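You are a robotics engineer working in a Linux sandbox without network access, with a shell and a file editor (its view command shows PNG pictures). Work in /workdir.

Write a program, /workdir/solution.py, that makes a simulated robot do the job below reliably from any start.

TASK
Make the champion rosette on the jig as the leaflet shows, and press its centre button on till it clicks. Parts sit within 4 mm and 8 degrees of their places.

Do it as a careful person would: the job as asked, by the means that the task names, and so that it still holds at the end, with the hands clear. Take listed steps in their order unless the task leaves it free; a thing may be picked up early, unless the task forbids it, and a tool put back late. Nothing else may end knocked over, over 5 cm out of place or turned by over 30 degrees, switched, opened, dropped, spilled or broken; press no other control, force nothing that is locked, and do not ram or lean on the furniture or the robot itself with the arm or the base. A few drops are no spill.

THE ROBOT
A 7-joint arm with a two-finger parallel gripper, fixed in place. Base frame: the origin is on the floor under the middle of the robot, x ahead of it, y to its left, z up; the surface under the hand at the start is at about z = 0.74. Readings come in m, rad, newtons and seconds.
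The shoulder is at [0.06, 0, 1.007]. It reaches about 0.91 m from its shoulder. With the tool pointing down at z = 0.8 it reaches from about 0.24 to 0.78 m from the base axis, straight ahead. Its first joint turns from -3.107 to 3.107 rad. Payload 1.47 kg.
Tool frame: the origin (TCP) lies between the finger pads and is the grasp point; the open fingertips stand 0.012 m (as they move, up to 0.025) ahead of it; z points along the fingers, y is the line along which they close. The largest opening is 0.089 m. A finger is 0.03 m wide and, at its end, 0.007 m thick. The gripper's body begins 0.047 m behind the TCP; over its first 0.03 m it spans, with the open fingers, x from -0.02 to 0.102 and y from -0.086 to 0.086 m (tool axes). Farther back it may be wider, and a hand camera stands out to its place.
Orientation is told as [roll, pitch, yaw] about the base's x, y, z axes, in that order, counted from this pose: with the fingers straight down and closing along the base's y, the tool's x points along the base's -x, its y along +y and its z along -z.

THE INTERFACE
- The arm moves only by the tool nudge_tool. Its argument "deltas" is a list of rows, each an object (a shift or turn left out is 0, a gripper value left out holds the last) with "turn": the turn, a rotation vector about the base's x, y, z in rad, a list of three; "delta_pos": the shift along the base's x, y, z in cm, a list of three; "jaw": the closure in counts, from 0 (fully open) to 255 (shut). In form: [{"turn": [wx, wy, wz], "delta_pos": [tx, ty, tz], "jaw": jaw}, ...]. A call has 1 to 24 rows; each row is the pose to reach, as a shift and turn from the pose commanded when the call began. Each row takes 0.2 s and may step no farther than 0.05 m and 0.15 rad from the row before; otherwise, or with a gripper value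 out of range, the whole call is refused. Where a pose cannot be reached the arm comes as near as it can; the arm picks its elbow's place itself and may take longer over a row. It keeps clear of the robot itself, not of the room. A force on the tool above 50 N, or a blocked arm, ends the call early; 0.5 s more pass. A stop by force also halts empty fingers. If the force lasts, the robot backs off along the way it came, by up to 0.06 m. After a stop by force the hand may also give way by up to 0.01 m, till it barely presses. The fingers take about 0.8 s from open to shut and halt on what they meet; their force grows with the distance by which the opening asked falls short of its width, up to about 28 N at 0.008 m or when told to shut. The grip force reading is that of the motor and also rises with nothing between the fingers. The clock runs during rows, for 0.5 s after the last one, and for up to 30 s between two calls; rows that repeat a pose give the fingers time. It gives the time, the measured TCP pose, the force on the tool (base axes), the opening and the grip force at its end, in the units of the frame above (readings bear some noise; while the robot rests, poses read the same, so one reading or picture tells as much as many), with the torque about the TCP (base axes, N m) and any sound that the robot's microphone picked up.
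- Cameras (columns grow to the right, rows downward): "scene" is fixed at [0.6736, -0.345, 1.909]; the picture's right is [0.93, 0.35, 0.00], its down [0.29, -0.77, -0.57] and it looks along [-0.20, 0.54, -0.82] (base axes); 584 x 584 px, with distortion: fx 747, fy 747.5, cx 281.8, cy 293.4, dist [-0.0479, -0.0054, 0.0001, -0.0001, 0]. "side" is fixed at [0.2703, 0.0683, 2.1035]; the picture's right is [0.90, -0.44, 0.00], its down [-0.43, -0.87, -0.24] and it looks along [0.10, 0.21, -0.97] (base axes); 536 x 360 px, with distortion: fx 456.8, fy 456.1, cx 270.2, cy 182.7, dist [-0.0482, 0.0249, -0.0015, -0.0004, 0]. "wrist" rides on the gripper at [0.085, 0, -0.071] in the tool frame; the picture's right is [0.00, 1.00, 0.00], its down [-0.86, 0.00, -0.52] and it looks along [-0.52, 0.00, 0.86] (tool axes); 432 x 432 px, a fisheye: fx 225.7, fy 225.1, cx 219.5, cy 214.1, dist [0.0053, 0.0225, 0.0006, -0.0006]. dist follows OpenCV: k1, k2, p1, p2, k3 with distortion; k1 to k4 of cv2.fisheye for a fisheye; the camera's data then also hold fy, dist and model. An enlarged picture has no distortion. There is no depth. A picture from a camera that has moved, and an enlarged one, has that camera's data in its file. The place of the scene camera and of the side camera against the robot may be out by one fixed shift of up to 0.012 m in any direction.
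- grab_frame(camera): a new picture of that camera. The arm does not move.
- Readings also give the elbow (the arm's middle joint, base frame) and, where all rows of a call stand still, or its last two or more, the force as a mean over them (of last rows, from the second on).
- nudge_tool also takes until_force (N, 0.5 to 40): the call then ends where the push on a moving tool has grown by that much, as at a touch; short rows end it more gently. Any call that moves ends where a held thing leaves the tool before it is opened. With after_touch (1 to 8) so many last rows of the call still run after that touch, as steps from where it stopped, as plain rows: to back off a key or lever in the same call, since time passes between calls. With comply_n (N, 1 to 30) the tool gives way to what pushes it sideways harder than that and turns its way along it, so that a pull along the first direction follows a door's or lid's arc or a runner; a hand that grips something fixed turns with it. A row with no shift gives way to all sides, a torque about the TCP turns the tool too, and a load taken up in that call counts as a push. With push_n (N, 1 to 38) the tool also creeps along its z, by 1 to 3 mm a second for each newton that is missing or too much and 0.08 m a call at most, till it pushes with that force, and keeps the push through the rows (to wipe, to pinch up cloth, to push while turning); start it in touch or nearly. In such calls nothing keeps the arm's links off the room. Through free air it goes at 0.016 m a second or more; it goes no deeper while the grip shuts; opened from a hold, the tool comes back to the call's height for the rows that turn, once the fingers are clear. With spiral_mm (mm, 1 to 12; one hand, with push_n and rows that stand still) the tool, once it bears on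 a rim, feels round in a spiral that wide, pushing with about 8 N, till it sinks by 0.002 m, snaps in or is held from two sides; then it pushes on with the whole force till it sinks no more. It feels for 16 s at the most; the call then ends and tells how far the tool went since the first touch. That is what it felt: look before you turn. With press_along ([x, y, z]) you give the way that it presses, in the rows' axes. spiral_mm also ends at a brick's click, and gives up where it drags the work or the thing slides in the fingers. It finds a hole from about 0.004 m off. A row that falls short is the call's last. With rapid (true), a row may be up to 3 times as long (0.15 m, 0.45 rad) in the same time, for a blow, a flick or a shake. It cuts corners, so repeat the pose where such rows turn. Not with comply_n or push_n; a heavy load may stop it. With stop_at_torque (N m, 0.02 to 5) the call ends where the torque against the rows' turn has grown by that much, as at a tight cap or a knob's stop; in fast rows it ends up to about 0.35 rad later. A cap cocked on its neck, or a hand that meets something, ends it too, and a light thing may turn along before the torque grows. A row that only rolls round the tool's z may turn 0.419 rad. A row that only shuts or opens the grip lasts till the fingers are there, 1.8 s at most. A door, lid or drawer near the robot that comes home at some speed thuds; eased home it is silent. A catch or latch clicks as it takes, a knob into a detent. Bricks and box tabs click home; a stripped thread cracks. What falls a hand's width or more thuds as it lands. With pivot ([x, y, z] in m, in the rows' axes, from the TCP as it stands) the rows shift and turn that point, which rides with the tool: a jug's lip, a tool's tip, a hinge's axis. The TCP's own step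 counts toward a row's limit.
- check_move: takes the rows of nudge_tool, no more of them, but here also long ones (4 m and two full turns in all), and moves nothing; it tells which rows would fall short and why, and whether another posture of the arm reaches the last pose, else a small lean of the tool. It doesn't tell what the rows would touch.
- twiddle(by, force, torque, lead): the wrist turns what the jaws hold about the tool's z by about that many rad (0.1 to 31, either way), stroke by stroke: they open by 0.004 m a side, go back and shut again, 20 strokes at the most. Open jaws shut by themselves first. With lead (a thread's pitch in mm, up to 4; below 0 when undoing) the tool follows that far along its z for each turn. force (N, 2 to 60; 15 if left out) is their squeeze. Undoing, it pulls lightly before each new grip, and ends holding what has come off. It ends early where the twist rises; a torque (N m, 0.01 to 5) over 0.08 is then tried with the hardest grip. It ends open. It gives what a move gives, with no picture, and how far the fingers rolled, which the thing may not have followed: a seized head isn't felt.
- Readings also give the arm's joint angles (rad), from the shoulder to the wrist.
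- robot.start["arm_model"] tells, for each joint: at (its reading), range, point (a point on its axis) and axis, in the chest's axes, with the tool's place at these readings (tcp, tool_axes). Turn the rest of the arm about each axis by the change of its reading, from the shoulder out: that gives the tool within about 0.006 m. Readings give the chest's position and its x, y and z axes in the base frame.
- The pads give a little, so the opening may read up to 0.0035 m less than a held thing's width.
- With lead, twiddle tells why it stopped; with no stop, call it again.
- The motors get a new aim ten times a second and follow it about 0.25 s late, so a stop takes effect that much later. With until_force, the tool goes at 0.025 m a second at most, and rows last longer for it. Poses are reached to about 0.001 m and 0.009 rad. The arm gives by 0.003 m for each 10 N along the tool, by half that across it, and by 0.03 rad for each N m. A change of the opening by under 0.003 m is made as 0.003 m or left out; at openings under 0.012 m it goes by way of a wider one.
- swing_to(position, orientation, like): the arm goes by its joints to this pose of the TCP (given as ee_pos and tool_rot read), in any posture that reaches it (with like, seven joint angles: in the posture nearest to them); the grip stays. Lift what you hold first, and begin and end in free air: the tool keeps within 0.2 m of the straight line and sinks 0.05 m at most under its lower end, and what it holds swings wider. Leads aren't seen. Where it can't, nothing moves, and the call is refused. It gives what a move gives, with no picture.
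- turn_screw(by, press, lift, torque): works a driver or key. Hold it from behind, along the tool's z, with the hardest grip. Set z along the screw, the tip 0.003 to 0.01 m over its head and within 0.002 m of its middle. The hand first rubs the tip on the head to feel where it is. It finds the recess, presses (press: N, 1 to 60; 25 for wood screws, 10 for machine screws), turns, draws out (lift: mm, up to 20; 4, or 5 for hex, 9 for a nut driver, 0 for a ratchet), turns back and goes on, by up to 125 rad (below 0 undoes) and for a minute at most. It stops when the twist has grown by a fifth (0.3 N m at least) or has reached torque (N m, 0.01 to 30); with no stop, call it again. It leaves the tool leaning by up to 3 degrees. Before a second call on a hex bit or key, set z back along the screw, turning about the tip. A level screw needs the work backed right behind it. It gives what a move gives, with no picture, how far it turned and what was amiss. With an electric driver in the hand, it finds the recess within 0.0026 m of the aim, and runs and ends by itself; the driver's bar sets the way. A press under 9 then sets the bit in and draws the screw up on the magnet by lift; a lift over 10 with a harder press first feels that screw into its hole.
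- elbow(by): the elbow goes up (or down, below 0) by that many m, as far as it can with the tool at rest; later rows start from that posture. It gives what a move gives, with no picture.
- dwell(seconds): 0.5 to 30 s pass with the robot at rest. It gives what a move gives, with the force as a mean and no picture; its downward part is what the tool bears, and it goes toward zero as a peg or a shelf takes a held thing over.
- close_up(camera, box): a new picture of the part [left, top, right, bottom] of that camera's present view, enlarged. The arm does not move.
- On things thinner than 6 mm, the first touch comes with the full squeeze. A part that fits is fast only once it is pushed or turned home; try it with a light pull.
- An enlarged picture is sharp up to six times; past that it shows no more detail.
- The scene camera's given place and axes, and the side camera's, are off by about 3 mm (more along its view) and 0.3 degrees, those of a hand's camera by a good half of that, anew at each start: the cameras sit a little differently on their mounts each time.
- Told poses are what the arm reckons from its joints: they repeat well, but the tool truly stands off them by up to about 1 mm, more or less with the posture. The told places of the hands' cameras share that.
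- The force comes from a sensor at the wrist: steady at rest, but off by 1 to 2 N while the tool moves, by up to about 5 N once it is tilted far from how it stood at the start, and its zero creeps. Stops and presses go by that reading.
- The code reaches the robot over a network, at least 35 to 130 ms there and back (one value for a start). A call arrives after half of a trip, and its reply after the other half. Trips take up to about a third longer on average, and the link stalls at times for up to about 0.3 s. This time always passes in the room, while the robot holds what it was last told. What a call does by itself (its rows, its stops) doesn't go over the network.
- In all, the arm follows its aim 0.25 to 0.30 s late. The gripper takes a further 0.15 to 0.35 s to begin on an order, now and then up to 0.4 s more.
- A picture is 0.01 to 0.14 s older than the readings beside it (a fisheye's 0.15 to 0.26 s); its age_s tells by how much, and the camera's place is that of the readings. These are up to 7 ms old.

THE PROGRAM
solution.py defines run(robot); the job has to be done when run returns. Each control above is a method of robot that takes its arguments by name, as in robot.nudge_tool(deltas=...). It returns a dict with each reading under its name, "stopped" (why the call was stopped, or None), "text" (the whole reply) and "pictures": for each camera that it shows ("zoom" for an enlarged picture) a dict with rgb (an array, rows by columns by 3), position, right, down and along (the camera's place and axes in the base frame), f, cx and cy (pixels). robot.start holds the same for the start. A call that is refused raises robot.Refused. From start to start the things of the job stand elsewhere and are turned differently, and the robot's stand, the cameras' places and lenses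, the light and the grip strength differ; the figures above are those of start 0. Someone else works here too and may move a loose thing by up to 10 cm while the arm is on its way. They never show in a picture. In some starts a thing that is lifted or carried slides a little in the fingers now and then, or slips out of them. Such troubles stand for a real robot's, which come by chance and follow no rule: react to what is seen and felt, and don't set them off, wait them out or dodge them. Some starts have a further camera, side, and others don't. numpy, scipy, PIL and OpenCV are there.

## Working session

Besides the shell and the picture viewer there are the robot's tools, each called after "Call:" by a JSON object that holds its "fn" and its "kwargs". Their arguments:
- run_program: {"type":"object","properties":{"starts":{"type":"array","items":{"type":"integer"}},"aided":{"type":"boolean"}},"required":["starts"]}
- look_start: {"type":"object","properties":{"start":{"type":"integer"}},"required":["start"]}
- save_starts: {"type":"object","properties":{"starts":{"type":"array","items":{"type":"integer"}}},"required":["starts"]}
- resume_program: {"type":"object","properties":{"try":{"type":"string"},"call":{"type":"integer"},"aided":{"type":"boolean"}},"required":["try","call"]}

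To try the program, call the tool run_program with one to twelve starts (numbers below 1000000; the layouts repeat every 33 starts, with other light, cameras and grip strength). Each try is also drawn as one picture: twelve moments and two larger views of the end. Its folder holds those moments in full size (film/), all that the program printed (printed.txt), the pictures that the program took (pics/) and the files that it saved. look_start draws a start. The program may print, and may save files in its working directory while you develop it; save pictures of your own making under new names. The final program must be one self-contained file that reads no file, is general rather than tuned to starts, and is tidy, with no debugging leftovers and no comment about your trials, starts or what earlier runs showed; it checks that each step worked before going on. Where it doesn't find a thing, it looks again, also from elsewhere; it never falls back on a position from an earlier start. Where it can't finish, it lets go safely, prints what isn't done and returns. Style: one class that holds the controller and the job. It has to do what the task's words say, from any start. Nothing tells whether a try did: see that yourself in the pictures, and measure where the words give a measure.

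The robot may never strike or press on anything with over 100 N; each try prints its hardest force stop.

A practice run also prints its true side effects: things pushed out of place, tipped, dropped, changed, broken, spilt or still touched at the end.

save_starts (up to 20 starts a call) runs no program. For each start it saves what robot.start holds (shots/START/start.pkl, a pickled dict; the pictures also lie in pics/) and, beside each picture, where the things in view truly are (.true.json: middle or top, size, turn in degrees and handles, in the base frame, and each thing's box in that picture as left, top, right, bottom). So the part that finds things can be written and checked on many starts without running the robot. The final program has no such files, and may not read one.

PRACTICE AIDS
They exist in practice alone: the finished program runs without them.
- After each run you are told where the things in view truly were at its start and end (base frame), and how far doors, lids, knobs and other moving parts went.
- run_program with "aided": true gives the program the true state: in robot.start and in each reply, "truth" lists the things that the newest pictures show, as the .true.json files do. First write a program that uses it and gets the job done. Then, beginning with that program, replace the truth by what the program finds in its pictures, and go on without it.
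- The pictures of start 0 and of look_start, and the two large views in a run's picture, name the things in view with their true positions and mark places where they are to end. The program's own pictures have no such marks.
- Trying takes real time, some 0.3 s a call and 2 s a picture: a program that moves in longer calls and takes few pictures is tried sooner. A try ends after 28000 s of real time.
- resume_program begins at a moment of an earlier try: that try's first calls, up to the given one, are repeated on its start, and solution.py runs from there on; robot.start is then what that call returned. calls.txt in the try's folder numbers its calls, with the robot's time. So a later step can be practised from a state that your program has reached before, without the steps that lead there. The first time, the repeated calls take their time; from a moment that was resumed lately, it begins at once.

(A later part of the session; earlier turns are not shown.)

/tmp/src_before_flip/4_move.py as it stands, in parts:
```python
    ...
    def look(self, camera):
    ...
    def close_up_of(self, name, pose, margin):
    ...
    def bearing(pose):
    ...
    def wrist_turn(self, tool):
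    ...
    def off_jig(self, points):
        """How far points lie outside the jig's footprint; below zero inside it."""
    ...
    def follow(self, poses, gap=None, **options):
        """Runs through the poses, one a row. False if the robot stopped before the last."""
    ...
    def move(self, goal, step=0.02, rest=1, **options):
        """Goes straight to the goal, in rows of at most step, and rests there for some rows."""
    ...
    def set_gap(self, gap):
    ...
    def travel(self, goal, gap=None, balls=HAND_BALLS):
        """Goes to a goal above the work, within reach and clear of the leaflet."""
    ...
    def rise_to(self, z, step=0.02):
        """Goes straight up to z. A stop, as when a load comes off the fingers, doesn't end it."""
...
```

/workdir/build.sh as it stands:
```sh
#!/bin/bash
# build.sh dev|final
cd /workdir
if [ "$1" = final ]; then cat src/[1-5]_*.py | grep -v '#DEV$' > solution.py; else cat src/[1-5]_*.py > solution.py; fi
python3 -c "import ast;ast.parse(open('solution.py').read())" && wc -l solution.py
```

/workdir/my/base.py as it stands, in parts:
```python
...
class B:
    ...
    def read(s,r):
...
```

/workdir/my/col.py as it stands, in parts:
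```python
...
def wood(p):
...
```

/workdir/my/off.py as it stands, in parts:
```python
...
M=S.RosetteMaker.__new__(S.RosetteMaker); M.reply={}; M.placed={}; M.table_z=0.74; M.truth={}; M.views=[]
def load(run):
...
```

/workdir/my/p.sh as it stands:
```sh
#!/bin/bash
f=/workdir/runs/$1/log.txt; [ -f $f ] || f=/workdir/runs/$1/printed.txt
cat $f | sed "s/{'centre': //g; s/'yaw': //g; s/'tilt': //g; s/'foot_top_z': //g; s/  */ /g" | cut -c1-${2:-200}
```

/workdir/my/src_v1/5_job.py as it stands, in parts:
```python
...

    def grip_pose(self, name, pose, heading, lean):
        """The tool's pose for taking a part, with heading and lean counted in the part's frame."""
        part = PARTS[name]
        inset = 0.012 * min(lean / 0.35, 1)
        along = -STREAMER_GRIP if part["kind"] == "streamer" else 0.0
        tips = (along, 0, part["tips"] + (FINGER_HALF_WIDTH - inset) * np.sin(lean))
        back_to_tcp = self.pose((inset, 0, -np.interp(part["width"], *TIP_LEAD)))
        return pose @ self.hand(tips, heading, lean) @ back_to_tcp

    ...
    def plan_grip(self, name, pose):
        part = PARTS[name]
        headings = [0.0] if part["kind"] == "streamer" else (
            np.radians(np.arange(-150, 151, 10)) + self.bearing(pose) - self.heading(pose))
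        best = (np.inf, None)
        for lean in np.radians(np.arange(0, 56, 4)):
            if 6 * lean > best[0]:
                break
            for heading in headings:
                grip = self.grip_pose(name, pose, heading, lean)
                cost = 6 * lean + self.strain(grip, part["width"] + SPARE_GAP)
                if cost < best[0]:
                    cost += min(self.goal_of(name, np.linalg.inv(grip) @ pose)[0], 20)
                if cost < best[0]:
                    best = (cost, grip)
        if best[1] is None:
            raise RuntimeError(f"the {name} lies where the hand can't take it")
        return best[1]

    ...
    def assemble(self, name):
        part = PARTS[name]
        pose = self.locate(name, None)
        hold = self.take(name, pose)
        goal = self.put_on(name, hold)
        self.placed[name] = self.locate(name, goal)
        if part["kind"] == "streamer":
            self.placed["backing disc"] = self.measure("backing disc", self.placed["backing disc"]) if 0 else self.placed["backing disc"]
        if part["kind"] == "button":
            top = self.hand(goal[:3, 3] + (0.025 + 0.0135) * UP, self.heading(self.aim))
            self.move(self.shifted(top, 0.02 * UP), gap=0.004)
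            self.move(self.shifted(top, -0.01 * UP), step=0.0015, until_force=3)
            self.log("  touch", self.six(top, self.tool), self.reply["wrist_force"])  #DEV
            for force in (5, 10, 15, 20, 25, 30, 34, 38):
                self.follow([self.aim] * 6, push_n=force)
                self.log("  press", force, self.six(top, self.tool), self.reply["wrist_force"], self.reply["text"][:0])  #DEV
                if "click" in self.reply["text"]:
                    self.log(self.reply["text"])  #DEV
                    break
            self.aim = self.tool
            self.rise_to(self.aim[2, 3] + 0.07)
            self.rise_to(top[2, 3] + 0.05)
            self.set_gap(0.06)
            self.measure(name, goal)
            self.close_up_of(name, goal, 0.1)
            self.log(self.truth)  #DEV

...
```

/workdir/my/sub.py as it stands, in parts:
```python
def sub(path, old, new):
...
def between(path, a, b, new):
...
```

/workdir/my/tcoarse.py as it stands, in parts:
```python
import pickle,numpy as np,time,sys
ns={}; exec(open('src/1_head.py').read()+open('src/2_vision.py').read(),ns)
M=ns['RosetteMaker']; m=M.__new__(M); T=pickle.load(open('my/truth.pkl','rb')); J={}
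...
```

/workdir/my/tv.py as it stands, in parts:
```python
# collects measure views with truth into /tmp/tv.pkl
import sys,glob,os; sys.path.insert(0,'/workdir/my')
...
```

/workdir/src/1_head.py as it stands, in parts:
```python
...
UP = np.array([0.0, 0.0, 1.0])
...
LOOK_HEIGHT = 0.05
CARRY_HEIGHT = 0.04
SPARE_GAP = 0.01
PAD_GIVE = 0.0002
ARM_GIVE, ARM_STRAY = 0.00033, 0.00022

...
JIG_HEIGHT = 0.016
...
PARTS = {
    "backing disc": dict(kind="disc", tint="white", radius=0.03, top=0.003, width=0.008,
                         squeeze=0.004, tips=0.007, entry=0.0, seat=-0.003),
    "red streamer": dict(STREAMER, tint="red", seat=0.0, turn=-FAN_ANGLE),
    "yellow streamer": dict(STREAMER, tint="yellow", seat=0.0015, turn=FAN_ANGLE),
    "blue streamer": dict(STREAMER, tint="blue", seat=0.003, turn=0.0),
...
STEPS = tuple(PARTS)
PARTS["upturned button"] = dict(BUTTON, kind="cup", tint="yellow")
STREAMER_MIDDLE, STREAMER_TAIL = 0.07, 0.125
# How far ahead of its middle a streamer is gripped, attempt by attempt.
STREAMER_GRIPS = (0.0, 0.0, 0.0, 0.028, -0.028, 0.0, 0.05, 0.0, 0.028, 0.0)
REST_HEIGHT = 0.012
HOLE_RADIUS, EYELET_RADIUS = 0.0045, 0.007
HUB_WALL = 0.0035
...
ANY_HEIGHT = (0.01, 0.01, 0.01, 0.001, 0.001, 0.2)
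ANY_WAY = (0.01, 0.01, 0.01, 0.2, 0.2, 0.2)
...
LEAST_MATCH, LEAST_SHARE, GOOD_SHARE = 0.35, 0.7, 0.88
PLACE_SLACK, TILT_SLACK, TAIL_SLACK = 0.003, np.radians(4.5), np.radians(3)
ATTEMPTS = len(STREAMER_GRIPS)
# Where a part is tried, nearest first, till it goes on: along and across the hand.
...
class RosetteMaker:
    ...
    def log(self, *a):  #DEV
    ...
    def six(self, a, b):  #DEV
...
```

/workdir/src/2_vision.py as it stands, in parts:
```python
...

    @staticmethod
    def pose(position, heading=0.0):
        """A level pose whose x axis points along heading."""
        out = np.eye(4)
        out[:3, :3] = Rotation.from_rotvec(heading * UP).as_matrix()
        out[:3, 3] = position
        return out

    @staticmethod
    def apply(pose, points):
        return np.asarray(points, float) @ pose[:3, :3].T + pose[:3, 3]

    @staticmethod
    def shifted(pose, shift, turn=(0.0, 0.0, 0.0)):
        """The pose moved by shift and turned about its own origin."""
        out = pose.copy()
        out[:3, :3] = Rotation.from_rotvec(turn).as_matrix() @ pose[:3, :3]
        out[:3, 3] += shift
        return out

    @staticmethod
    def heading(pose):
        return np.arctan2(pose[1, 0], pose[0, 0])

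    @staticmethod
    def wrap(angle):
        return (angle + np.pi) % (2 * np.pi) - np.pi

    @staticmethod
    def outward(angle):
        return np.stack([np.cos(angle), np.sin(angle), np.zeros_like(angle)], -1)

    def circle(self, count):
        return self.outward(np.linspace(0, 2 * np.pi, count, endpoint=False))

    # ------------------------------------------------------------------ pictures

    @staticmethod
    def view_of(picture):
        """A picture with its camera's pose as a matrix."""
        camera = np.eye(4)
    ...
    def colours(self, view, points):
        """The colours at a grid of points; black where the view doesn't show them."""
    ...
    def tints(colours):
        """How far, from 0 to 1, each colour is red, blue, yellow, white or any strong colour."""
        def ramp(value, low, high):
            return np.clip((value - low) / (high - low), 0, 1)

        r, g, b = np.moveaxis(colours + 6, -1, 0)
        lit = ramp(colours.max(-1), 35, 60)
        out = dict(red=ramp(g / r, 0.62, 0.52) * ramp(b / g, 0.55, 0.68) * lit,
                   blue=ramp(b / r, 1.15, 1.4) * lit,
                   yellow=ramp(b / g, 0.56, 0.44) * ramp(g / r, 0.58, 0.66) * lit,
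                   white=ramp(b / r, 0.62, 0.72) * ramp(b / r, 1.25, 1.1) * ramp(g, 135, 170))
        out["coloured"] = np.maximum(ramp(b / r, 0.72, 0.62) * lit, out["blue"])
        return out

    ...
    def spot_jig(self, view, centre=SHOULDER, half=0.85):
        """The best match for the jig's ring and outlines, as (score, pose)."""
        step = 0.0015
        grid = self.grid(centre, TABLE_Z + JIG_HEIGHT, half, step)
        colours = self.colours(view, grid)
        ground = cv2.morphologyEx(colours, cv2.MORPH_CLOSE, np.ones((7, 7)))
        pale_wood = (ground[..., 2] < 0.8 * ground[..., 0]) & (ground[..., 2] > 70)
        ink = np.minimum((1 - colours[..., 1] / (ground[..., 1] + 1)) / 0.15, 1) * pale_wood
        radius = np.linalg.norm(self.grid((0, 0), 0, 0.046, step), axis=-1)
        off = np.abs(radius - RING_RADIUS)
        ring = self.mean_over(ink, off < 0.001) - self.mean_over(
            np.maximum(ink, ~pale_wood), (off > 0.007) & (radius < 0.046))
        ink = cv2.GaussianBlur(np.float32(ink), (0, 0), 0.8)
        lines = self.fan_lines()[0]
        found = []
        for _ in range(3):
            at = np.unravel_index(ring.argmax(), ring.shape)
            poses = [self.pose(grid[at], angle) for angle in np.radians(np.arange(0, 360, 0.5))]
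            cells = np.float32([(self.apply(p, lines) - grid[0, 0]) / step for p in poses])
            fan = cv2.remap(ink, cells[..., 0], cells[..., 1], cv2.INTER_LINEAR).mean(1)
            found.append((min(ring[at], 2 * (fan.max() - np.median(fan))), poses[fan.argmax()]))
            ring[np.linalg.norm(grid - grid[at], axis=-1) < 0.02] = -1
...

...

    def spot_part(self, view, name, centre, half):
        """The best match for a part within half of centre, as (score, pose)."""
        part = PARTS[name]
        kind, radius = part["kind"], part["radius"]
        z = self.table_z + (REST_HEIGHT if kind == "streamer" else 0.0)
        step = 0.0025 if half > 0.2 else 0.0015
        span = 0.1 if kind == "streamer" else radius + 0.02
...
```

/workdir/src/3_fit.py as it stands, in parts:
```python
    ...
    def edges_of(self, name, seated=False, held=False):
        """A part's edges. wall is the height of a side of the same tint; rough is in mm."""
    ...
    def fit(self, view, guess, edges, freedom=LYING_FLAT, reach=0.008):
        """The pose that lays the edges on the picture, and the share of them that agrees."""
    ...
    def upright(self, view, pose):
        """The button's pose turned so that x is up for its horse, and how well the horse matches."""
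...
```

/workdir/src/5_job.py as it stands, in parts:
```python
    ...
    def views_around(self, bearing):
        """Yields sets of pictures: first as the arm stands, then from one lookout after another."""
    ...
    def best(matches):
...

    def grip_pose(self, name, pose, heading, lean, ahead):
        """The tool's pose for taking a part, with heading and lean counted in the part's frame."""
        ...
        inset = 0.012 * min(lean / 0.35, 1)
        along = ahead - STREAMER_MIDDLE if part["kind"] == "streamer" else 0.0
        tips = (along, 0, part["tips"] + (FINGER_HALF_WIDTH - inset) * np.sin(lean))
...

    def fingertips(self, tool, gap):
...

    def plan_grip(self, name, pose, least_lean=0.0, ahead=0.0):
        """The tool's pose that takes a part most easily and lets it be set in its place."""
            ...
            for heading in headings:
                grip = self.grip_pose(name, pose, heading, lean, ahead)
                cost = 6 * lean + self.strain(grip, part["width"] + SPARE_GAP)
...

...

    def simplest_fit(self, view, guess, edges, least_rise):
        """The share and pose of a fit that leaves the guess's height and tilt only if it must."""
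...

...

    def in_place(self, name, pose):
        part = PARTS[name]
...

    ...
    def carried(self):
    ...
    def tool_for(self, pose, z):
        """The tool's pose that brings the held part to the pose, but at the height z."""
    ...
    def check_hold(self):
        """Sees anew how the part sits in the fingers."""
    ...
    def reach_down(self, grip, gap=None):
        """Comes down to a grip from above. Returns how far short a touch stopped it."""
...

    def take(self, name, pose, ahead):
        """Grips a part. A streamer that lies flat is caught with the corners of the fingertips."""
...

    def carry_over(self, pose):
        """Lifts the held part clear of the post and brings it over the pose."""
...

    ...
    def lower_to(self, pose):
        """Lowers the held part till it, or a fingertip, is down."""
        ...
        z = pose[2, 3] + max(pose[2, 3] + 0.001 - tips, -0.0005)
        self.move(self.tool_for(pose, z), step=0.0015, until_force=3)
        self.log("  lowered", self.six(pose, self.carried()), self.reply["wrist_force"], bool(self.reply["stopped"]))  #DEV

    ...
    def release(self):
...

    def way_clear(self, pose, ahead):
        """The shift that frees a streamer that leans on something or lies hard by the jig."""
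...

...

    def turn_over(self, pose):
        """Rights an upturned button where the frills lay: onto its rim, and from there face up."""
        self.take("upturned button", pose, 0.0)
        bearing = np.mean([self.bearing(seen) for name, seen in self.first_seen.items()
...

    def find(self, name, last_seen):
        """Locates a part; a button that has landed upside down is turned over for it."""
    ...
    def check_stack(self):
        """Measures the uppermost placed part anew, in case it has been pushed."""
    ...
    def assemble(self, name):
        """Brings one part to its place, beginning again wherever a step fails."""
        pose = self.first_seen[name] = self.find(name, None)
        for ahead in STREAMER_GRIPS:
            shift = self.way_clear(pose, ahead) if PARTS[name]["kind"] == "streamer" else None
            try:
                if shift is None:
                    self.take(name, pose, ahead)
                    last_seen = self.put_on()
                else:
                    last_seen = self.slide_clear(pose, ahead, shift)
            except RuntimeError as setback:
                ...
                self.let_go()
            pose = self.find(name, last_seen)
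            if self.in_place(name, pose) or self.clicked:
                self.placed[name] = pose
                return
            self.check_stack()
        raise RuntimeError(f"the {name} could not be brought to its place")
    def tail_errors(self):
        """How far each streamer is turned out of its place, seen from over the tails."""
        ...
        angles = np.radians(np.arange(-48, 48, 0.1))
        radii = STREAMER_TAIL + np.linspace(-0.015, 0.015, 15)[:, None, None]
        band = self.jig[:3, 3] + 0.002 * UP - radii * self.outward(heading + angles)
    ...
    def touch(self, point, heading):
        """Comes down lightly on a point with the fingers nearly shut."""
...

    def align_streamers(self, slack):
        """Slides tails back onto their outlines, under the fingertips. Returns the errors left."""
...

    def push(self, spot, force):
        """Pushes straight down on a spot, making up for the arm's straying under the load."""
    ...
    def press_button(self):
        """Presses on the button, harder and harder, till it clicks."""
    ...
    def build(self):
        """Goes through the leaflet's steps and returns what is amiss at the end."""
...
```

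```bash
cd /workdir && python3 - <<'EOF'
import sys; sys.path.insert(0,'my')
from sub import *
H='src/1_head.py'; F='src/3_fit.py'; Jb='src/5_job.py'; Vv='src/2_vision.py'
sub(Vv,'''    def spot_part(self, view, name, centre, half):
        """The best match for a part within half of centre, as (score, pose)."""
''','''    def spot_part(self, view, name, centre, half, level):
        """The best match, as (score, pose), within half of centre and at a level over the table."""
''')
sub(Vv,'''        z = self.table_z + (REST_HEIGHT if kind == "streamer" else 0.0)
''','''        z = self.table_z + level
''')
sub(H,'''REST_HEIGHT = 0.012
''','''# The heights over the table at which a part is looked for, the likeliest first.
LEVELS = (0.0, 0.016, 0.008, 0.026, 0.036, 0.044)
STREAMER_LEVELS = (0.012, 0.0, 0.019, 0.006, 0.028)
''')
between(Jb,'    def simplest_fit(','    def in_place(','''    @staticmethod
    def levels_of(name):
        return STREAMER_LEVELS if PARTS[name]["kind"] == "streamer" else LEVELS

    def simplest_fit(self, view, guess, edges, held):
        """The share and pose of a fit that leaves the guess's height and tilt only if it must."""
        least_rise, least_tilted_share = (0.0013, 0.92) if held else (0.002, 0.8)
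        pose, share = self.fit(view, guess, edges)
        risen, risen_share = self.fit(view, pose, edges, ANY_HEIGHT,
                                      0.001 if share > GOOD_SHARE else 0.004)
        self.log("  fit", share, self.six(guess, pose), risen_share, self.six(pose, risen)[:3])  #DEV
        if abs((risen - pose)[2, 3]) > least_rise and risen_share > min(share + 0.08, GOOD_SHARE):
            pose, share = risen, risen_share
        if share < GOOD_SHARE:
            tilted, tilted_share = self.fit(view, pose, edges, ANY_WAY, 0.004)
            self.log("  tilted", tilted_share, self.six(pose, tilted))  #DEV
            if tilted_share > max(share + 0.14, least_tilted_share):
                pose, share = tilted, tilted_share - 0.1
        return share, pose

    def measure(self, name, guess, levels=()):
        """A part's pose from a close-up, or None. It may lie at guess's height or at the levels."""
        part, held = PARTS[name], name == self.held
        view = self.close_up_of(name, guess, 0.01 if held else 0.015)
        self.views[-1].update(name=name, guess=guess, held=held, truth=self.truth.get(name))  #DEV
        self.log("  measure", name, "held" * held, self.truth.get(name, ""))  #DEV
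        sight = (view["camera"] - guess)[:3, 3]
        share, pose = 0.0, guess
        for rise in [0.0] + [self.table_z + level - guess[2, 3] for level in levels]:
            start = self.shifted(guess, sight * rise / sight[2])
            seated = not held and np.linalg.norm((start - self.jig)[:2, 3]) < PLACE_SLACK
            found = self.simplest_fit(view, start, self.edges_of(name, seated, held), held)
            if found[0] > share + 0.08:
                share, pose = found
            if share > GOOD_SHARE:
                break
        if part["kind"] == "button":
            pose, match = self.upright(view, pose)
            share = min(share, match)
        elif part["kind"] == "disc":
            # The empty recess has the disc's outline, but the colour of wood.
            face = self.apply(pose, [0.7 * part["radius"] * self.circle(36)])
            share = min(share, 1.3 - self.tints(self.colours(view, face))["coloured"].mean())
        return pose if share > LEAST_SHARE else None

    def spot_below(self, name, near):
        """The best match for a part in the wrist camera's picture, as (score, pose)."""
        view, matches = self.look("wrist"), []
        for level in self.levels_of(name):
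            matches.append(self.spot_part(view, name, near[:3, 3], 0.15, level))
            if matches[-1][0] > 2 * LEAST_MATCH:
                break
        self.log(" near", name, np.array([m[0] for m in matches]), (self.best(matches)[1] - near)[:3, 3] * 1e3)  #DEV
        return self.best(matches)

    def inspect(self, name, guess):
        """Goes over a place where a part may lie and measures it; None if it isn't near."""
        for _ in range(3):
            above = self.plan_grip(name, self.shifted(guess, 0.025 * UP))
            self.travel(self.shifted(above, (LOOK_HEIGHT - 0.025) * UP),
                        max(PARTS[name]["width"] + SPARE_GAP, 0.04))
            score, seen = self.spot_below(name, guess)
            if score < LEAST_MATCH / 2:
                break
            if np.linalg.norm((seen - guess)[:2, 3]) < 0.03:
                return self.measure(name, seen, self.levels_of(name))
            guess = seen
        return None

    def sightings(self, name, last_seen):
        """Yields matches for a part: under the hand first, then from one lookout after another."""
        if last_seen is not None:
            yield self.spot_below(name, last_seen)
        for views in self.views_around(self.bearing(self.jig)):
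            yield self.best(self.spot_part(view, name, self.jig[:3, 3], 0.7, self.levels_of(name)[0])
                            for view in views.values())

    def locate(self, name, last_seen):
        """Finds a part, first where it was last seen, and measures it from just above."""
        pose = None if last_seen is None else self.measure(name, last_seen)
        if pose is not None:
            return pose
        for score, guess in self.sightings(name, last_seen):
            self.log(name, "spotted", score, guess[:3, 3] * 1e3)  #DEV
            try:
                pose = self.inspect(name, guess) if score > LEAST_MATCH else None
            except RuntimeError as setback:
                print(f"Looking again: {setback}.")
            if pose is not None:
                return pose
        raise RuntimeError(f"the {name} was not found lying right side up and within reach")

''')
sub(Jb,'''        self.move(self.tool_for(pose, z), step=0.0015, until_force=3)
''','''        for _ in range(3):
            if self.carried()[2, 3] > z + 0.0025:
                self.move(self.tool_for(pose, z), step=0.0015, until_force=3)
''')
import os; os.system('./build.sh dev')
from off import *
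V=[v for v in pickle.load(open('/tmp/tv.pkl','rb'))]; R=pickle.load(open('/tmp/R.pkl','rb'))
a=[];b=[];j=[]
for v,r in zip(V,R):
    if r[2]=='backing disc' and r[6]>.7:
        v=dict(v,rgb=np.float32(v['rgb'])*v['gain'])
        c=M.colours(v,M.apply(v['guess'],[.021*M.circle(36)])); x=np.median((c[...,2]+6)/(c[...,0]+6))
        (a if r[10]<.005 else b).append((x,M.tints(c)['coloured'].mean()))
        if r[4]:
            c=M.colours(v,M.apply(v['guess'],[.039*M.circle(36)])); j.append((np.median((c[...,2]+6)/(c[...,0]+6)),M.tints(c)['coloured'].mean()))
for x in a,b,j: print(np.min(x,0),np.max(x,0))
EOF
cat > /tmp/exp1.py <<'EOF'
def exp(m):
    name = "red streamer"; part = PARTS[name]
    m.held = None
    pose = m.locate(name, None)
    first = True
    for ahead in (0, 0.025, -0.025, 0.045, -0.045, 0.06, -0.065):
        try:
            m.take(name, pose, ahead)
            g = (round(m.gap * 1e3, 1), m.reply["grasp_force"])
            if first: pose = m.jig @ m.pose((-0.01, -0.06, 0)); first = False
            m.carry_over(pose)
            m.follow([m.aim] * 15)
            m.check_hold()
            print(ahead, g, "->", round(m.gap * 1e3, 1), m.reply["grasp_force"], m.six(pose, m.carried()).round(1), m.truth[name]["tilt"])
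            m.lower_to(pose)
        except RuntimeError as e:
            print(ahead, e)
        m.release()
        pose = m.locate(name, pose)
EOF
python3 my/resume.py 016_start7 /tmp/exp1.py
```

```text
1330 solution.py
[0.77 0.  ] [0.89 0.05]
[0.54 0.67] [0.57 1.  ]
[0.55 0.61] [0.59 1.  ]
1330 solution.py
```

Call:
{"fn": "resume_program", "kwargs": {"try": "016_start7", "call": 85, "aided": true}}

```text
start 7: the program ran to its end; ended at 274 s after 98 calls; force stops 0; side effects: none; picture: runs/021_start7/film.png
truly, at the start (base frame, m): backing disc middle [0.07, 0.737, 0.755], turned -66.0 degrees; red streamer middle [0.19, 0.606, 0.753], turned -56.0 degrees; yellow streamer middle [0.159, 0.652, 0.753], turned -56.0 degrees; blue streamer middle [0.22, 0.56, 0.753], turned -56.0 degrees; blue frill middle [0.626, 0.422, 0.749], turned -153.0 degrees; red frill middle [0.723, 0.246, 0.748], turned 43.0 degrees; yellow frill middle [0.526, 0.315, 0.746], turned 66.0 degrees; centre button middle [0.446, 0.2, 0.747], turned 38.0 degrees; streamer rest middle [0.185, 0.603, 0.746], turned -56.0 degrees
truly, at the end (base frame, m): backing disc middle [0.431, 0.502, 0.768], turned -111.0 degrees; red streamer middle [0.267, 0.544, 0.741], turned -51.0 degrees; yellow streamer middle [0.14, 0.661, 0.753], turned -50.0 degrees; blue streamer middle [0.211, 0.577, 0.753], turned -50.0 degrees; blue frill middle [0.626, 0.422, 0.749], turned -153.0 degrees; red frill middle [0.723, 0.246, 0.748], turned 43.0 degrees; yellow frill middle [0.526, 0.315, 0.746], turned 66.0 degrees; centre button middle [0.446, 0.2, 0.747], turned 38.0 degrees; streamer rest middle [0.171, 0.616, 0.746], turned -50.0 degrees; rosette leaflet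 middle [0.585, 0.738, 0.873], turned -45.0 degrees
0 the red streamer is not in the fingers
0.025 the red streamer did not come up with the hand
-0.025 the red streamer did not come up with the hand
0.045 the red streamer did not come up with the hand
-0.045 (24.0, 3.2) -> 24.0 2.7 [-0.1 -0.2 63.4  0.1  0.2  0.1] 29
0.06 the red streamer did not come up with the hand
-0.065 stopped in row 1: the held thing left the tool; the commanded pose is now the measured one
```

```bash
cd /workdir && my/p.sh 021_start7 170 | grep -E "take|measure" | head -30; python3 my/tile.py /tmp/a.png 4 380 $(ls runs/021_start7/pics/*_zoom.png | tail -16 | head -8)
```

```text
[137.9] measure red streamer [0.276, 0.553, 0.741], -51.0, 0, [0.74, 0.742]}
[148.8] take gap 25.9 0.1 [1.0, -1.8, 6.0] lean 20.112 turn -30.019 short 4.751 ahead 0
[148.8] measure red streamer held [0.275, 0.555, 0.741], -51.0, 0, [0.74, 0.742]}
[153.6] measure red streamer [0.276, 0.554, 0.741], -51.0, 0, [0.74, 0.742]}
[162.7] take gap 25.2 2.1 [-0.2, -0.3, 5.5] lean 20.226 turn -29.33 short 4.375 ahead 0.025
[162.7] measure red streamer held [0.276, 0.554, 0.741], -51.0, 0, [0.74, 0.742]}
[164.4] EXTRA {'stopped': 'stopped in row 5: the held thing left the tool; the commanded pose is now the measured one'}
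[168.8] measure red streamer [0.275, 0.554, 0.741], -51.0, 0, [0.74, 0.742]}
[174.7] measure red streamer [0.275, 0.554, 0.741], -51.0, 0, [0.74, 0.742]}
[185.1] take gap 25.2 2.7 [0.3, -0.4, 4.7] lean 20.226 turn -31.545 short 4.32 ahead -0.025
[185.1] measure red streamer held [0.275, 0.555, 0.741], -52.0, 0, [0.74, 0.742]}
[186.6] EXTRA {'stopped': 'stopped in row 4: the held thing left the tool; the commanded pose is now the measured one'}
[191.0] measure red streamer [0.275, 0.553, 0.741], -52.0, 0, [0.74, 0.742]}
[201.0] take gap 25.2 2.1 [0.5, -0.1, 5.4] lean 20.112 turn -28.49 short 4.326 ahead 0.045
[201.0] measure red streamer held [0.276, 0.554, 0.741], -52.0, 0, [0.74, 0.742]}
[202.4] EXTRA {'stopped': 'stopped in row 5: the held thing left the tool; the commanded pose is now the measured one'}
[207.1] measure red streamer [0.277, 0.553, 0.741], -52.0, 0, [0.74, 0.742]}
[217.4] take gap 24.0 3.2 [0.4, -0.4, 5.5] lean 20.513 turn -33.207 short 4.247 ahead -0.045
[217.4] measure red streamer held [0.276, 0.554, 0.741], -52.0, 1, [0.74, 0.742]}
[225.6] measure red streamer held [0.271, 0.549, 0.781], -52.0, 29, [0.74, 0.823]}
[238.9] measure red streamer [0.276, 0.553, 0.741], -52.0, 0, [0.74, 0.742]}
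[249.0] take gap 25.2 2.7 [-0.3, 0.5, 5.0] lean 19.997 turn -28.405 short 4.254 ahead 0.06
[249.0] measure red streamer held [0.277, 0.554, 0.741], -51.0, 1, [0.74, 0.742]}
[250.7] EXTRA {'stopped': 'stopped in row 6: the held thing left the tool; the commanded pose is now the measured one'}
[254.9] measure red streamer [0.278, 0.553, 0.741], -51.0, 0, [0.74, 0.742]}
[264.5] take gap 25.2 2.7 [-0.2, -0.6, 5.1] lean 20.169 turn -33.322 short 4.258 ahead -0.065
[264.5] measure red streamer held [0.278, 0.554, 0.741], -52.0, 0, [0.74, 0.742]}
[268.5] EXTRA {'stopped': 'stopped in row 1: the held thing left the tool; the commanded pose is now the measured one'}
[271.4] measure red streamer [0.267, 0.544, 0.741], -51.0, 0, [0.74, 0.742]}
[273.7] measure red streamer [0.267, 0.544, 0.741], -51.0, 0, [0.74, 0.742]}
```

View /tmp/a.png

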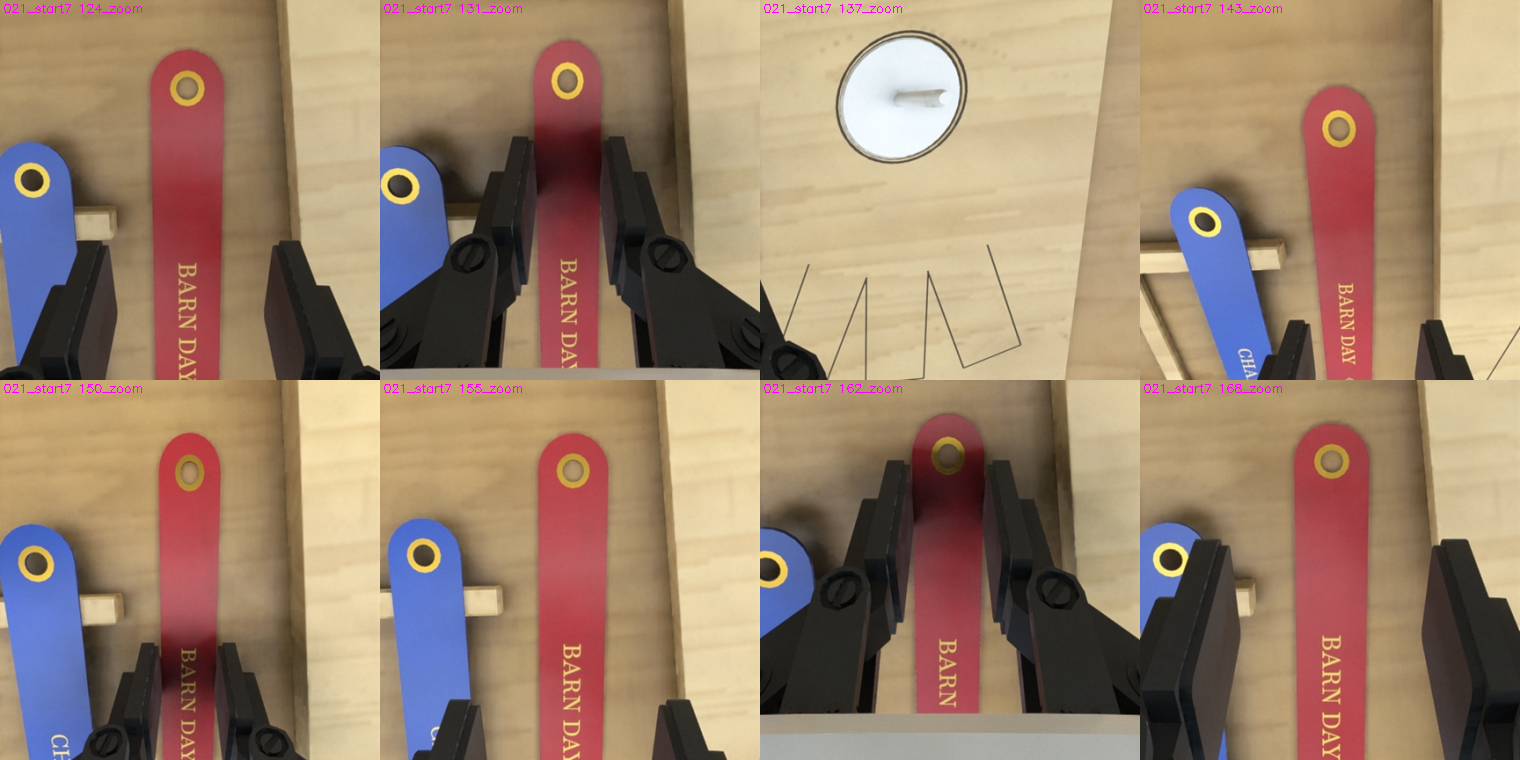

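```bash
cd /workdir; python3 - <<'EOF'
import glob,re,collections
C=collections.defaultdict(list)
for f in glob.glob('runs/020_*/log.txt'):
    L=open(f).read().split('\n')
    for i,l in enumerate(L):
        if 'take gap' in l and 'flat' in L[i-1]:
            nxt=next((x for x in L[i:] if 'SETBACK' in x or 'STARTED' in x),'')
            C[l.split()[-1]].append(('OK' if 'STARTED' in nxt else 'up' if 'come up' in nxt else 'miss' if 'not in the' in nxt else 'fell')+':'+l.split('short')[1].split()[0][:3])
for k,v in C.items(): print(k,v)
EOF
cat > /tmp/exp1.py <<'EOF'
def exp(m):
    name = "red streamer"; part = PARTS[name]
    m.held = None
    pose = m.locate(name, None)
    spots = [m.jig @ m.pose((-0.01, -0.06, 0)), m.jig @ m.pose((-0.01, 0.06, 0))]
    k = 0
    for lean, pre, sq in ((0.2, 10, .008), (0.35, 10, .008), (0.1, 10, .008), (0.5, 10, .008)) * 5:
        try:
            grip = m.plan_grip(name, pose @ m.pose((0, 0, -part["tips"])), lean, 0.0)
            short = m.reach_down(m.shifted(grip, -0.004 * UP), 0.036)
            m.follow([m.aim] * 5, push_n=pre)
            m.set_gap(0.03 - sq)
            g = (round(m.gap * 1e3, 1), m.reply["grasp_force"])
            m.held, m.hold, m.source = name, np.linalg.inv(m.tool) @ pose, pose
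            m.carry_over(spots[k % 2])
            m.follow([m.aim] * 15)
            m.check_hold()
            print(lean, g, "->", m.reply["grasp_force"], m.truth[name]["tilt"])
            pose = spots[k % 2]; k += 1
            m.lower_to(pose)
        except RuntimeError as e:
            print(lean, g, str(e)[:40])
        m.release()
        pose = m.locate(name, pose)
EOF
python3 my/resume.py 016_start7 /tmp/exp1.py
```

```text
0.0 ['OK:4.7', 'OK:3.5', 'miss:4.8', 'OK:4.9', 'OK:3.2', 'OK:4.1', 'up:7.2', 'fell:3.9', 'fell:3.2', 'miss:3.6', 'OK:0.6', 'up:4.3', 'OK:4.6', 'OK:3.4', 'OK:0.4', 'OK:3.8', 'fell:3.4', 'miss:4.4', 'OK:4.6', 'fell:4.1', 'fell:4.0', 'OK:4.7', 'OK:5.0']
0.028 ['up:4.9', 'up:4.5', 'up:3.6', 'OK:3.1', 'up:3.7']
-0.028 ['fell:2.4', 'miss:7.0', 'OK:5.2', 'fell:3.6', 'miss:3.7']
0.05 ['up:5.6']
1330 solution.py
```

Call:
{"fn": "resume_program", "kwargs": {"try": "016_start7", "call": 85, "aided": true}}

```text
start 7: the program ran to its end; ended at 209 s after 72 calls; force stops 0; side effects: none; picture: runs/022_start7/film.png
truly, at the start (base frame, m): backing disc middle [0.07, 0.737, 0.755], turned -66.0 degrees; red streamer middle [0.19, 0.606, 0.753], turned -56.0 degrees; yellow streamer middle [0.159, 0.652, 0.753], turned -56.0 degrees; blue streamer middle [0.22, 0.56, 0.753], turned -56.0 degrees; blue frill middle [0.626, 0.422, 0.749], turned -153.0 degrees; red frill middle [0.723, 0.246, 0.748], turned 43.0 degrees; yellow frill middle [0.526, 0.315, 0.746], turned 66.0 degrees; centre button middle [0.446, 0.2, 0.747], turned 38.0 degrees; streamer rest middle [0.185, 0.603, 0.746], turned -56.0 degrees
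truly, at the end (base frame, m): backing disc middle [0.431, 0.502, 0.768], turned -111.0 degrees; red streamer middle [0.291, 0.544, 0.741], turned -47.0 degrees; yellow streamer middle [0.167, 0.645, 0.753], turned -52.0 degrees; blue streamer middle [0.235, 0.559, 0.753], turned -52.0 degrees; blue frill middle [0.626, 0.422, 0.749], turned -153.0 degrees; red frill middle [0.723, 0.246, 0.748], turned 43.0 degrees; yellow frill middle [0.526, 0.315, 0.746], turned 66.0 degrees; centre button middle [0.446, 0.2, 0.747], turned 38.0 degrees; streamer rest middle [0.197, 0.599, 0.746], turned -52.0 degrees; rosette leaflet middle [0.585, 0.738, 0.873], turned -45.0 degrees
0.2 (21.1, 0.0) the red streamer did not come up with th
0.35 (22.8, 0.2) the red streamer did not come up with th
0.1 (23.5, 1.0) the red streamer did not come up with th
0.5 (23.5, 1.0) the red streamer lies where the hand can
0.2 (23.5, 1.0) the red streamer lies where the hand can
0.35 (23.5, 1.0) the red streamer lies where the hand can
0.1 (23.5, 1.0) the red streamer lies where the hand can
0.5 (23.5, 1.0) the red streamer lies where the hand can
0.2 (23.5, 1.0) the red streamer lies where the hand can
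0.35 (23.5, 1.0) the red streamer lies where the hand can
0.1 (23.5, 1.0) the red streamer lies where the hand can
0.5 (23.5, 1.0) the red streamer lies where the hand can
0.2 (23.5, 1.0) the red streamer lies where the hand can
0.35 (23.5, 1.0) the red streamer lies where the hand can
0.1 (23.5, 1.0) the red streamer lies where the hand can
0.5 (23.5, 1.0) the red streamer lies where the hand can
0.2 (23.5, 1.0) the red streamer lies where the hand can
0.35 (23.5, 1.0) the red streamer lies where the hand can
0.1 (23.5, 1.0) the red streamer lies where the hand can
0.5 (23.5, 1.0) the red streamer lies where the hand can
```

```bash
cd /workdir && my/p.sh 016_start7 120 | grep -m2 "red streamer spotted"; sed -i 's/^    k = 0$/    k = 1; m.placed = {}; m.take(name, pose, 0.0); pose = spots[0]; m.carry_over(pose); m.lower_to(pose); m.release(); pose = m.locate(name, pose)/' /tmp/exp1.py; python3 my/resume.py 016_start7 /tmp/exp1.py; grep " 7[0-9]\.[0-9] s" runs/016_start7/calls.txt | tr '\n' ';'
```

```text
[72.0] red streamer spotted 0.915 [249.51 646.05 752. ]
1330 solution.py
44 70.6 s nudge_tool;45 72.0 s nudge_tool;46 72.1 s close_up;47 72.3 s grab_frame;48 72.4 s grab_frame;49 77.7 s nudge_tool;50 77.7 s grab_frame;51 78.3 s close_up;52 79.6 s nudge_tool;
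```

Call:
{"fn": "resume_program", "kwargs": {"try": "016_start7", "call": 46, "aided": true}}

```text
start 7: the program ran to its end; ended at 639 s after 298 calls; force stops 0; side effects: none; picture: runs/023_start7/film.png
truly, at the start (base frame, m): backing disc middle [0.07, 0.737, 0.755], turned -66.0 degrees; red streamer middle [0.19, 0.606, 0.753], turned -56.0 degrees; yellow streamer middle [0.159, 0.652, 0.753], turned -56.0 degrees; blue streamer middle [0.22, 0.56, 0.753], turned -56.0 degrees; blue frill middle [0.626, 0.422, 0.749], turned -153.0 degrees; red frill middle [0.723, 0.246, 0.748], turned 43.0 degrees; yellow frill middle [0.526, 0.315, 0.746], turned 66.0 degrees; centre button middle [0.446, 0.2, 0.747], turned 38.0 degrees; streamer rest middle [0.185, 0.603, 0.746], turned -56.0 degrees
truly, at the end (base frame, m): backing disc middle [0.431, 0.502, 0.768], turned -111.0 degrees; red streamer middle [0.414, 0.406, 0.757], turned -45.0 degrees; yellow streamer middle [0.159, 0.652, 0.753], turned -56.0 degrees; blue streamer middle [0.22, 0.56, 0.753], turned -56.0 degrees; blue frill middle [0.626, 0.422, 0.749], turned -153.0 degrees; red frill middle [0.723, 0.246, 0.748], turned 43.0 degrees; yellow frill middle [0.526, 0.315, 0.746], turned 66.0 degrees; centre button middle [0.446, 0.2, 0.747], turned 38.0 degrees; streamer rest middle [0.185, 0.603, 0.746], turned -56.0 degrees; rosette leaflet middle [0.585, 0.738, 0.873], turned -45.0 degrees
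0.2 (23.5, 3.6) -> 3.7 1
0.35 (23.3, 4.3) -> 4.3 0
0.1 (23.5, 3.8) -> 4.4 0
0.5 (23.3, 4.3) -> 4.8 0
0.2 (24.7, 10.7) the red streamer did not come up with th
0.35 (30.0, 2.4) -> 4.4 0
0.1 (24.0, 3.7) -> 3.7 0
0.5 (24.0, 4.5) -> 3.6 0
0.2 (23.5, 4.3) -> 3.7 0
0.35 (23.3, 4.6) -> 4.4 0
0.1 (23.5, 4.4) -> 3.8 0
0.5 (23.5, 4.0) -> 4.0 0
0.2 (24.5, 5.8) -> 3.6 0
0.35 (25.7, 8.8) the red streamer did not come up with th
0.1 (23.3, 2.1) the red streamer did not come up with th
0.5 (31.7, 0.0) -> 3.9 1
0.2 (23.3, 2.8) -> 4.2 0
0.35 (31.7, 1.9) -> 4.5 1
0.1 (24.5, 7.6) -> 4.2 0
0.5 (23.3, 5.0) the red streamer did not come up with th
```

```bash
cd /workdir && cat runs/017_*/log.txt | grep -c DRAG; python3 - <<'EOF'
import sys; sys.path.insert(0,'my')
from sub import *
H='src/1_head.py'; F='src/3_fit.py'; Jb='src/5_job.py'; Vv='src/2_vision.py'
between(H,'STREAMER_MIDDLE, STREAMER_TAIL','# The heights over','STREAMER_MIDDLE, STREAMER_TAIL = 0.07, 0.14\n')
sub(H,'ATTEMPTS = len(STREAMER_GRIPS)','ATTEMPTS = 12')
sub(H,'SPARE_GAP = 0.01\n','SPARE_GAP = 0.01\nPINCH_GAP, PINCH_ROOM = 0.036, 0.033\n')
sub(Jb,'def grip_pose(self, name, pose, heading, lean, ahead):','def grip_pose(self, name, pose, heading, lean):')
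sub(Jb,'along = ahead - STREAMER_MIDDLE if','along = -STREAMER_MIDDLE if')
sub(Jb,'least_lean=0.0, ahead=0.0):','least_lean=0.0):')
sub(Jb,'self.grip_pose(name, pose, heading, lean, ahead)','self.grip_pose(name, pose, heading, lean)')
between(Jb,'    def take(','    def carry_over(','''    def pinch(self, name, pose):
        """Catches a streamer that lies flat between the corners of the fingertips."""
        part = PARTS[name]
        grip = self.plan_grip(name, pose @ self.pose((0, 0, -part["tips"])), 0.35)
        short = self.reach_down(self.shifted(grip, -0.004 * UP), PINCH_GAP)
        self.log(" flat", short * 1e3)  #DEV
        if short > 0.007:
            raise RuntimeError(f"the fingers met something above the {name}")
        self.follow([self.aim] * 5, push_n=7)
        self.follow([self.aim] * 8, part["width"] - part["squeeze"] - 0.001)

    def take(self, name, pose):
        """Grips a part and sees that it is held."""
        part = PARTS[name]
        streamer = part["kind"] == "streamer"
        middle = self.apply(pose, (-STREAMER_MIDDLE, 0, 0))
        ground = self.jig[2, 3] if self.off_jig(middle) < 0.03 else self.table_z
        flat = streamer and middle[2] < ground + 0.006
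        if not flat and self.reach_down(self.plan_grip(name, pose), part["width"] + SPARE_GAP) < 0.005:
            self.set_gap(part["width"] - part["squeeze"])
        elif streamer:
            self.pinch(name, pose)
        else:
            raise RuntimeError(f"the fingers met something above the {name}")
        self.log(" take gap", self.gap * 1e3, self.reply["grasp_force"], self.reply["wrist_force"], "lean", np.degrees(np.arccos(-self.tool[2, 2])), "turn", np.degrees(self.wrist_turn(self.tool)))  #DEV
        self.held, self.hold, self.source = name, np.linalg.inv(self.tool) @ pose, pose
        self.check_hold()

''')
between(Jb,'    def way_clear(','    def turn_over(','''    def way_clear(self, pose, stuck):
        """The shift that frees a streamer that leans on something or lies hemmed in, or None."""
        if abs(pose[2, 1]) > 0.25:
            return -0.025 * np.sign(pose[2, 1]) * self.outward(self.heading(pose) + np.pi / 2)
        middle = self.apply(pose, (-STREAMER_MIDDLE, 0, 0))
        x, y, z = self.apply(np.linalg.inv(self.jig), middle)
        room = self.off_jig(middle)
        if -0.005 < room < PINCH_ROOM:
            hemmed_in = stuck or z < -0.002
        else:
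            hemmed_in = stuck and z < -JIG_HEIGHT / 2 and x < 0
        if not hemmed_in:
            return None
        aside = np.sign(y) * max(PINCH_ROOM + 0.006 - room, 0)
        return self.jig[:3, :3] @ (np.clip(0.01 - x, 0, 0.05), aside, 0)

    def slide_clear(self, pose, shift):
        """Draws a streamer aside under the fingertips."""
        middle = self.apply(pose, (-STREAMER_MIDDLE, 0, 0))
        self.touch(max((middle + side * pose[:3, 1] for side in (-0.005, 0.005)), key=self.off_jig),
                   self.heading(pose))
        self.follow([self.aim] * 5, push_n=4)
        self.move(self.shifted(self.aim, shift), step=0.002, push_n=4)
        self.log(" SLID", shift * 1e3, self.reply["wrist_force"])  #DEV
        self.rise_to(self.jig[2, 3] + 0.07)
        self.set_gap(0.05)
        return self.pose((*(pose[:2, 3] + shift[:2]), self.table_z), self.heading(pose))

''')
sub(Jb,'self.take("upturned button", pose, 0.0)','self.take("upturned button", pose)')
between(Jb,'        for ahead in STREAMER_GRIPS:','            try:\n                if shift','''        stuck = False
        for _ in range(ATTEMPTS):
            shift = self.way_clear(pose, stuck) if PARTS[name]["kind"] == "streamer" else None
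''')
sub(Jb,'self.take(name, pose, ahead)','self.take(name, pose)')
sub(Jb,'self.slide_clear(pose, ahead, shift)','self.slide_clear(pose, shift)')
sub(Jb,'''            pose = self.find(name, last_seen)
            if self.in_place(name, pose) or self.clicked:
                self.placed[name] = pose
                return
''','''            before, pose = pose, self.find(name, last_seen)
            if self.in_place(name, pose) or self.clicked:
                self.placed[name] = pose
                return
            stuck = shift is None and np.linalg.norm((pose - before)[:3, 3]) < 0.015
''')
sub(Jb,'radii = STREAMER_TAIL + np.linspace(-0.015, 0.015, 15)[:, None, None]','radii = STREAMER_TAIL - np.linspace(0, 0.03, 15)[:, None, None]')
between(Jb,'    def align_streamers(','    def push(','''    def turn_streamer(self, name, error, turn):
        """Takes a placed streamer by the edges of its tail and turns it about the post."""
        streamer = self.jig @ self.pose((0, 0, 0), PARTS[name]["turn"] + error)
        self.pinch(name, streamer @ self.pose((STREAMER_MIDDLE - STREAMER_TAIL, 0, 0.002)))
        tool = np.linalg.inv(streamer) @ self.shifted(self.aim, 0.001 * UP)
        turns = np.linspace(0, turn, int(abs(turn) / 0.015) + 3)
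        self.follow([streamer @ self.pose((0, 0, 0), part) @ tool for part in (0, *turns, turn)])
        self.log(" DRAG", name, np.degrees(turn), self.reply["wrist_force"], self.reply["grasp_force"], self.reply["stopped"])  #DEV
        self.set_gap(PINCH_GAP)
        self.rise_to(self.jig[2, 3] + 0.08)
        self.check_stack()

    def align_streamers(self, slack):
        """Brings the tails onto their outlines, the lowest first. Returns the errors left."""
        errors = self.tail_errors()
        for _ in range(ATTEMPTS):
            excess = errors
            if self.clicked:
                # Under the pressed button, the streamers turn together.
                excess = {"blue streamer": (max(errors.values()) + min(errors.values())) / 2}
            name = next((name for name in excess if abs(excess[name]) > slack), None)
            if name is None:
                break
            self.turn_streamer(name, errors[name], -excess[name])
            errors = self.tail_errors()
        return errors

''')
EOF
cat > /tmp/exp1.py <<'EOF'
def exp(m):
    m.held = None; m.clicked = False
    for n in STEPS[4:]: m.placed.pop(n)
    print(np.degrees(list(m.align_streamers(0.4 * TAIL_SLACK).values())))
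    for n, a in (("red streamer", 5), ("blue streamer", 7), ("yellow streamer", 6), ("blue streamer", -10)):
        m.log("UPSET", n, a)
        m.turn_streamer(n, 0, np.radians(a))
        print(np.degrees(list(m.align_streamers(0.4 * TAIL_SLACK).values())))
    for n in STEPS[4:7]: m.assemble(n)
    for n, a in (("red streamer", -4), ("blue streamer", 4)):
        m.log("UPSET", n, a)
        m.turn_streamer(n, 0, np.radians(a))
        print(np.degrees(list(m.align_streamers(0.4 * TAIL_SLACK).values())))
    m.assemble(STEPS[7]); m.press_button()
    m.log("UPSET clicked", m.clicked)
    m.turn_streamer("blue streamer", 0, np.radians(4))
    print(np.degrees(list(m.align_streamers(0.4 * TAIL_SLACK).values())))
EOF
python3 my/resume.py 020_start22 /tmp/exp1.py; grep " 53[5-9]\.[0-9] s" runs/020_start22/calls.txt | tr '\n' ';'
```

```text
0
1351 solution.py
358 535.8 s nudge_tool;359 536.0 s close_up;360 536.3 s grab_frame;361 538.4 s nudge_tool;362 538.5 s grab_frame;363 539.0 s close_up;
```

Call:
{"fn": "resume_program", "kwargs": {"try": "020_start22", "call": 363, "aided": true}}

```text
start 22: the program ran to its end; ended at 2211 s after 945 calls; force stops 0; side effects: none; picture: runs/024_start22/film.png
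truly, at the start (base frame, m): backing disc middle [0.212, 0.675, 0.755], turned -22.0 degrees; red streamer middle [0.125, 0.534, 0.753], turned -58.0 degrees; yellow streamer middle [0.096, 0.58, 0.753], turned -58.0 degrees; blue streamer middle [0.155, 0.487, 0.753], turned -58.0 degrees; blue frill middle [0.573, 0.338, 0.749], turned -41.0 degrees; red frill middle [0.492, 0.223, 0.748], turned -50.0 degrees; yellow frill middle [0.379, 0.152, 0.746], turned -157.0 degrees; centre button middle [0.647, 0.243, 0.747], turned 4.0 degrees; rosette leaflet middle [0.577, 0.636, 0.873], turned -40.0 degrees; streamer rest middle [0.12, 0.531, 0.746], turned -58.0 degrees
truly, at the end (base frame, m): red streamer middle [0.333, 0.44, 0.757], turned -66.0 degrees; yellow streamer middle [0.373, 0.402, 0.758], turned -20.0 degrees; blue streamer middle [0.289, 0.373, 0.757], turned -54.0 degrees; blue frill middle [0.396, 0.467, 0.768], turned -25.0 degrees; red frill middle [0.396, 0.467, 0.77], turned -18.0 degrees; yellow frill middle [0.396, 0.467, 0.771], turned -133.0 degrees; centre button middle [0.396, 0.467, 0.779], turned -44.0 degrees; streamer rest middle [0.098, 0.551, 0.746], turned -53.0 degrees; rosette leaflet middle [0.577, 0.636, 0.873], turned -40.0 degrees
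[-1.2 -0.6  1. ]
[-9.1 -8.5  1. ]
[-9.7 -9.4  1. ]
[1.3 0.4 1.2]
[ 1.2 -0.4 -1.3]
[-0.2 -1.  -0.2]
[ 0.2  0.1 -1.2]
[-1.1  4.9 -2.8]
```

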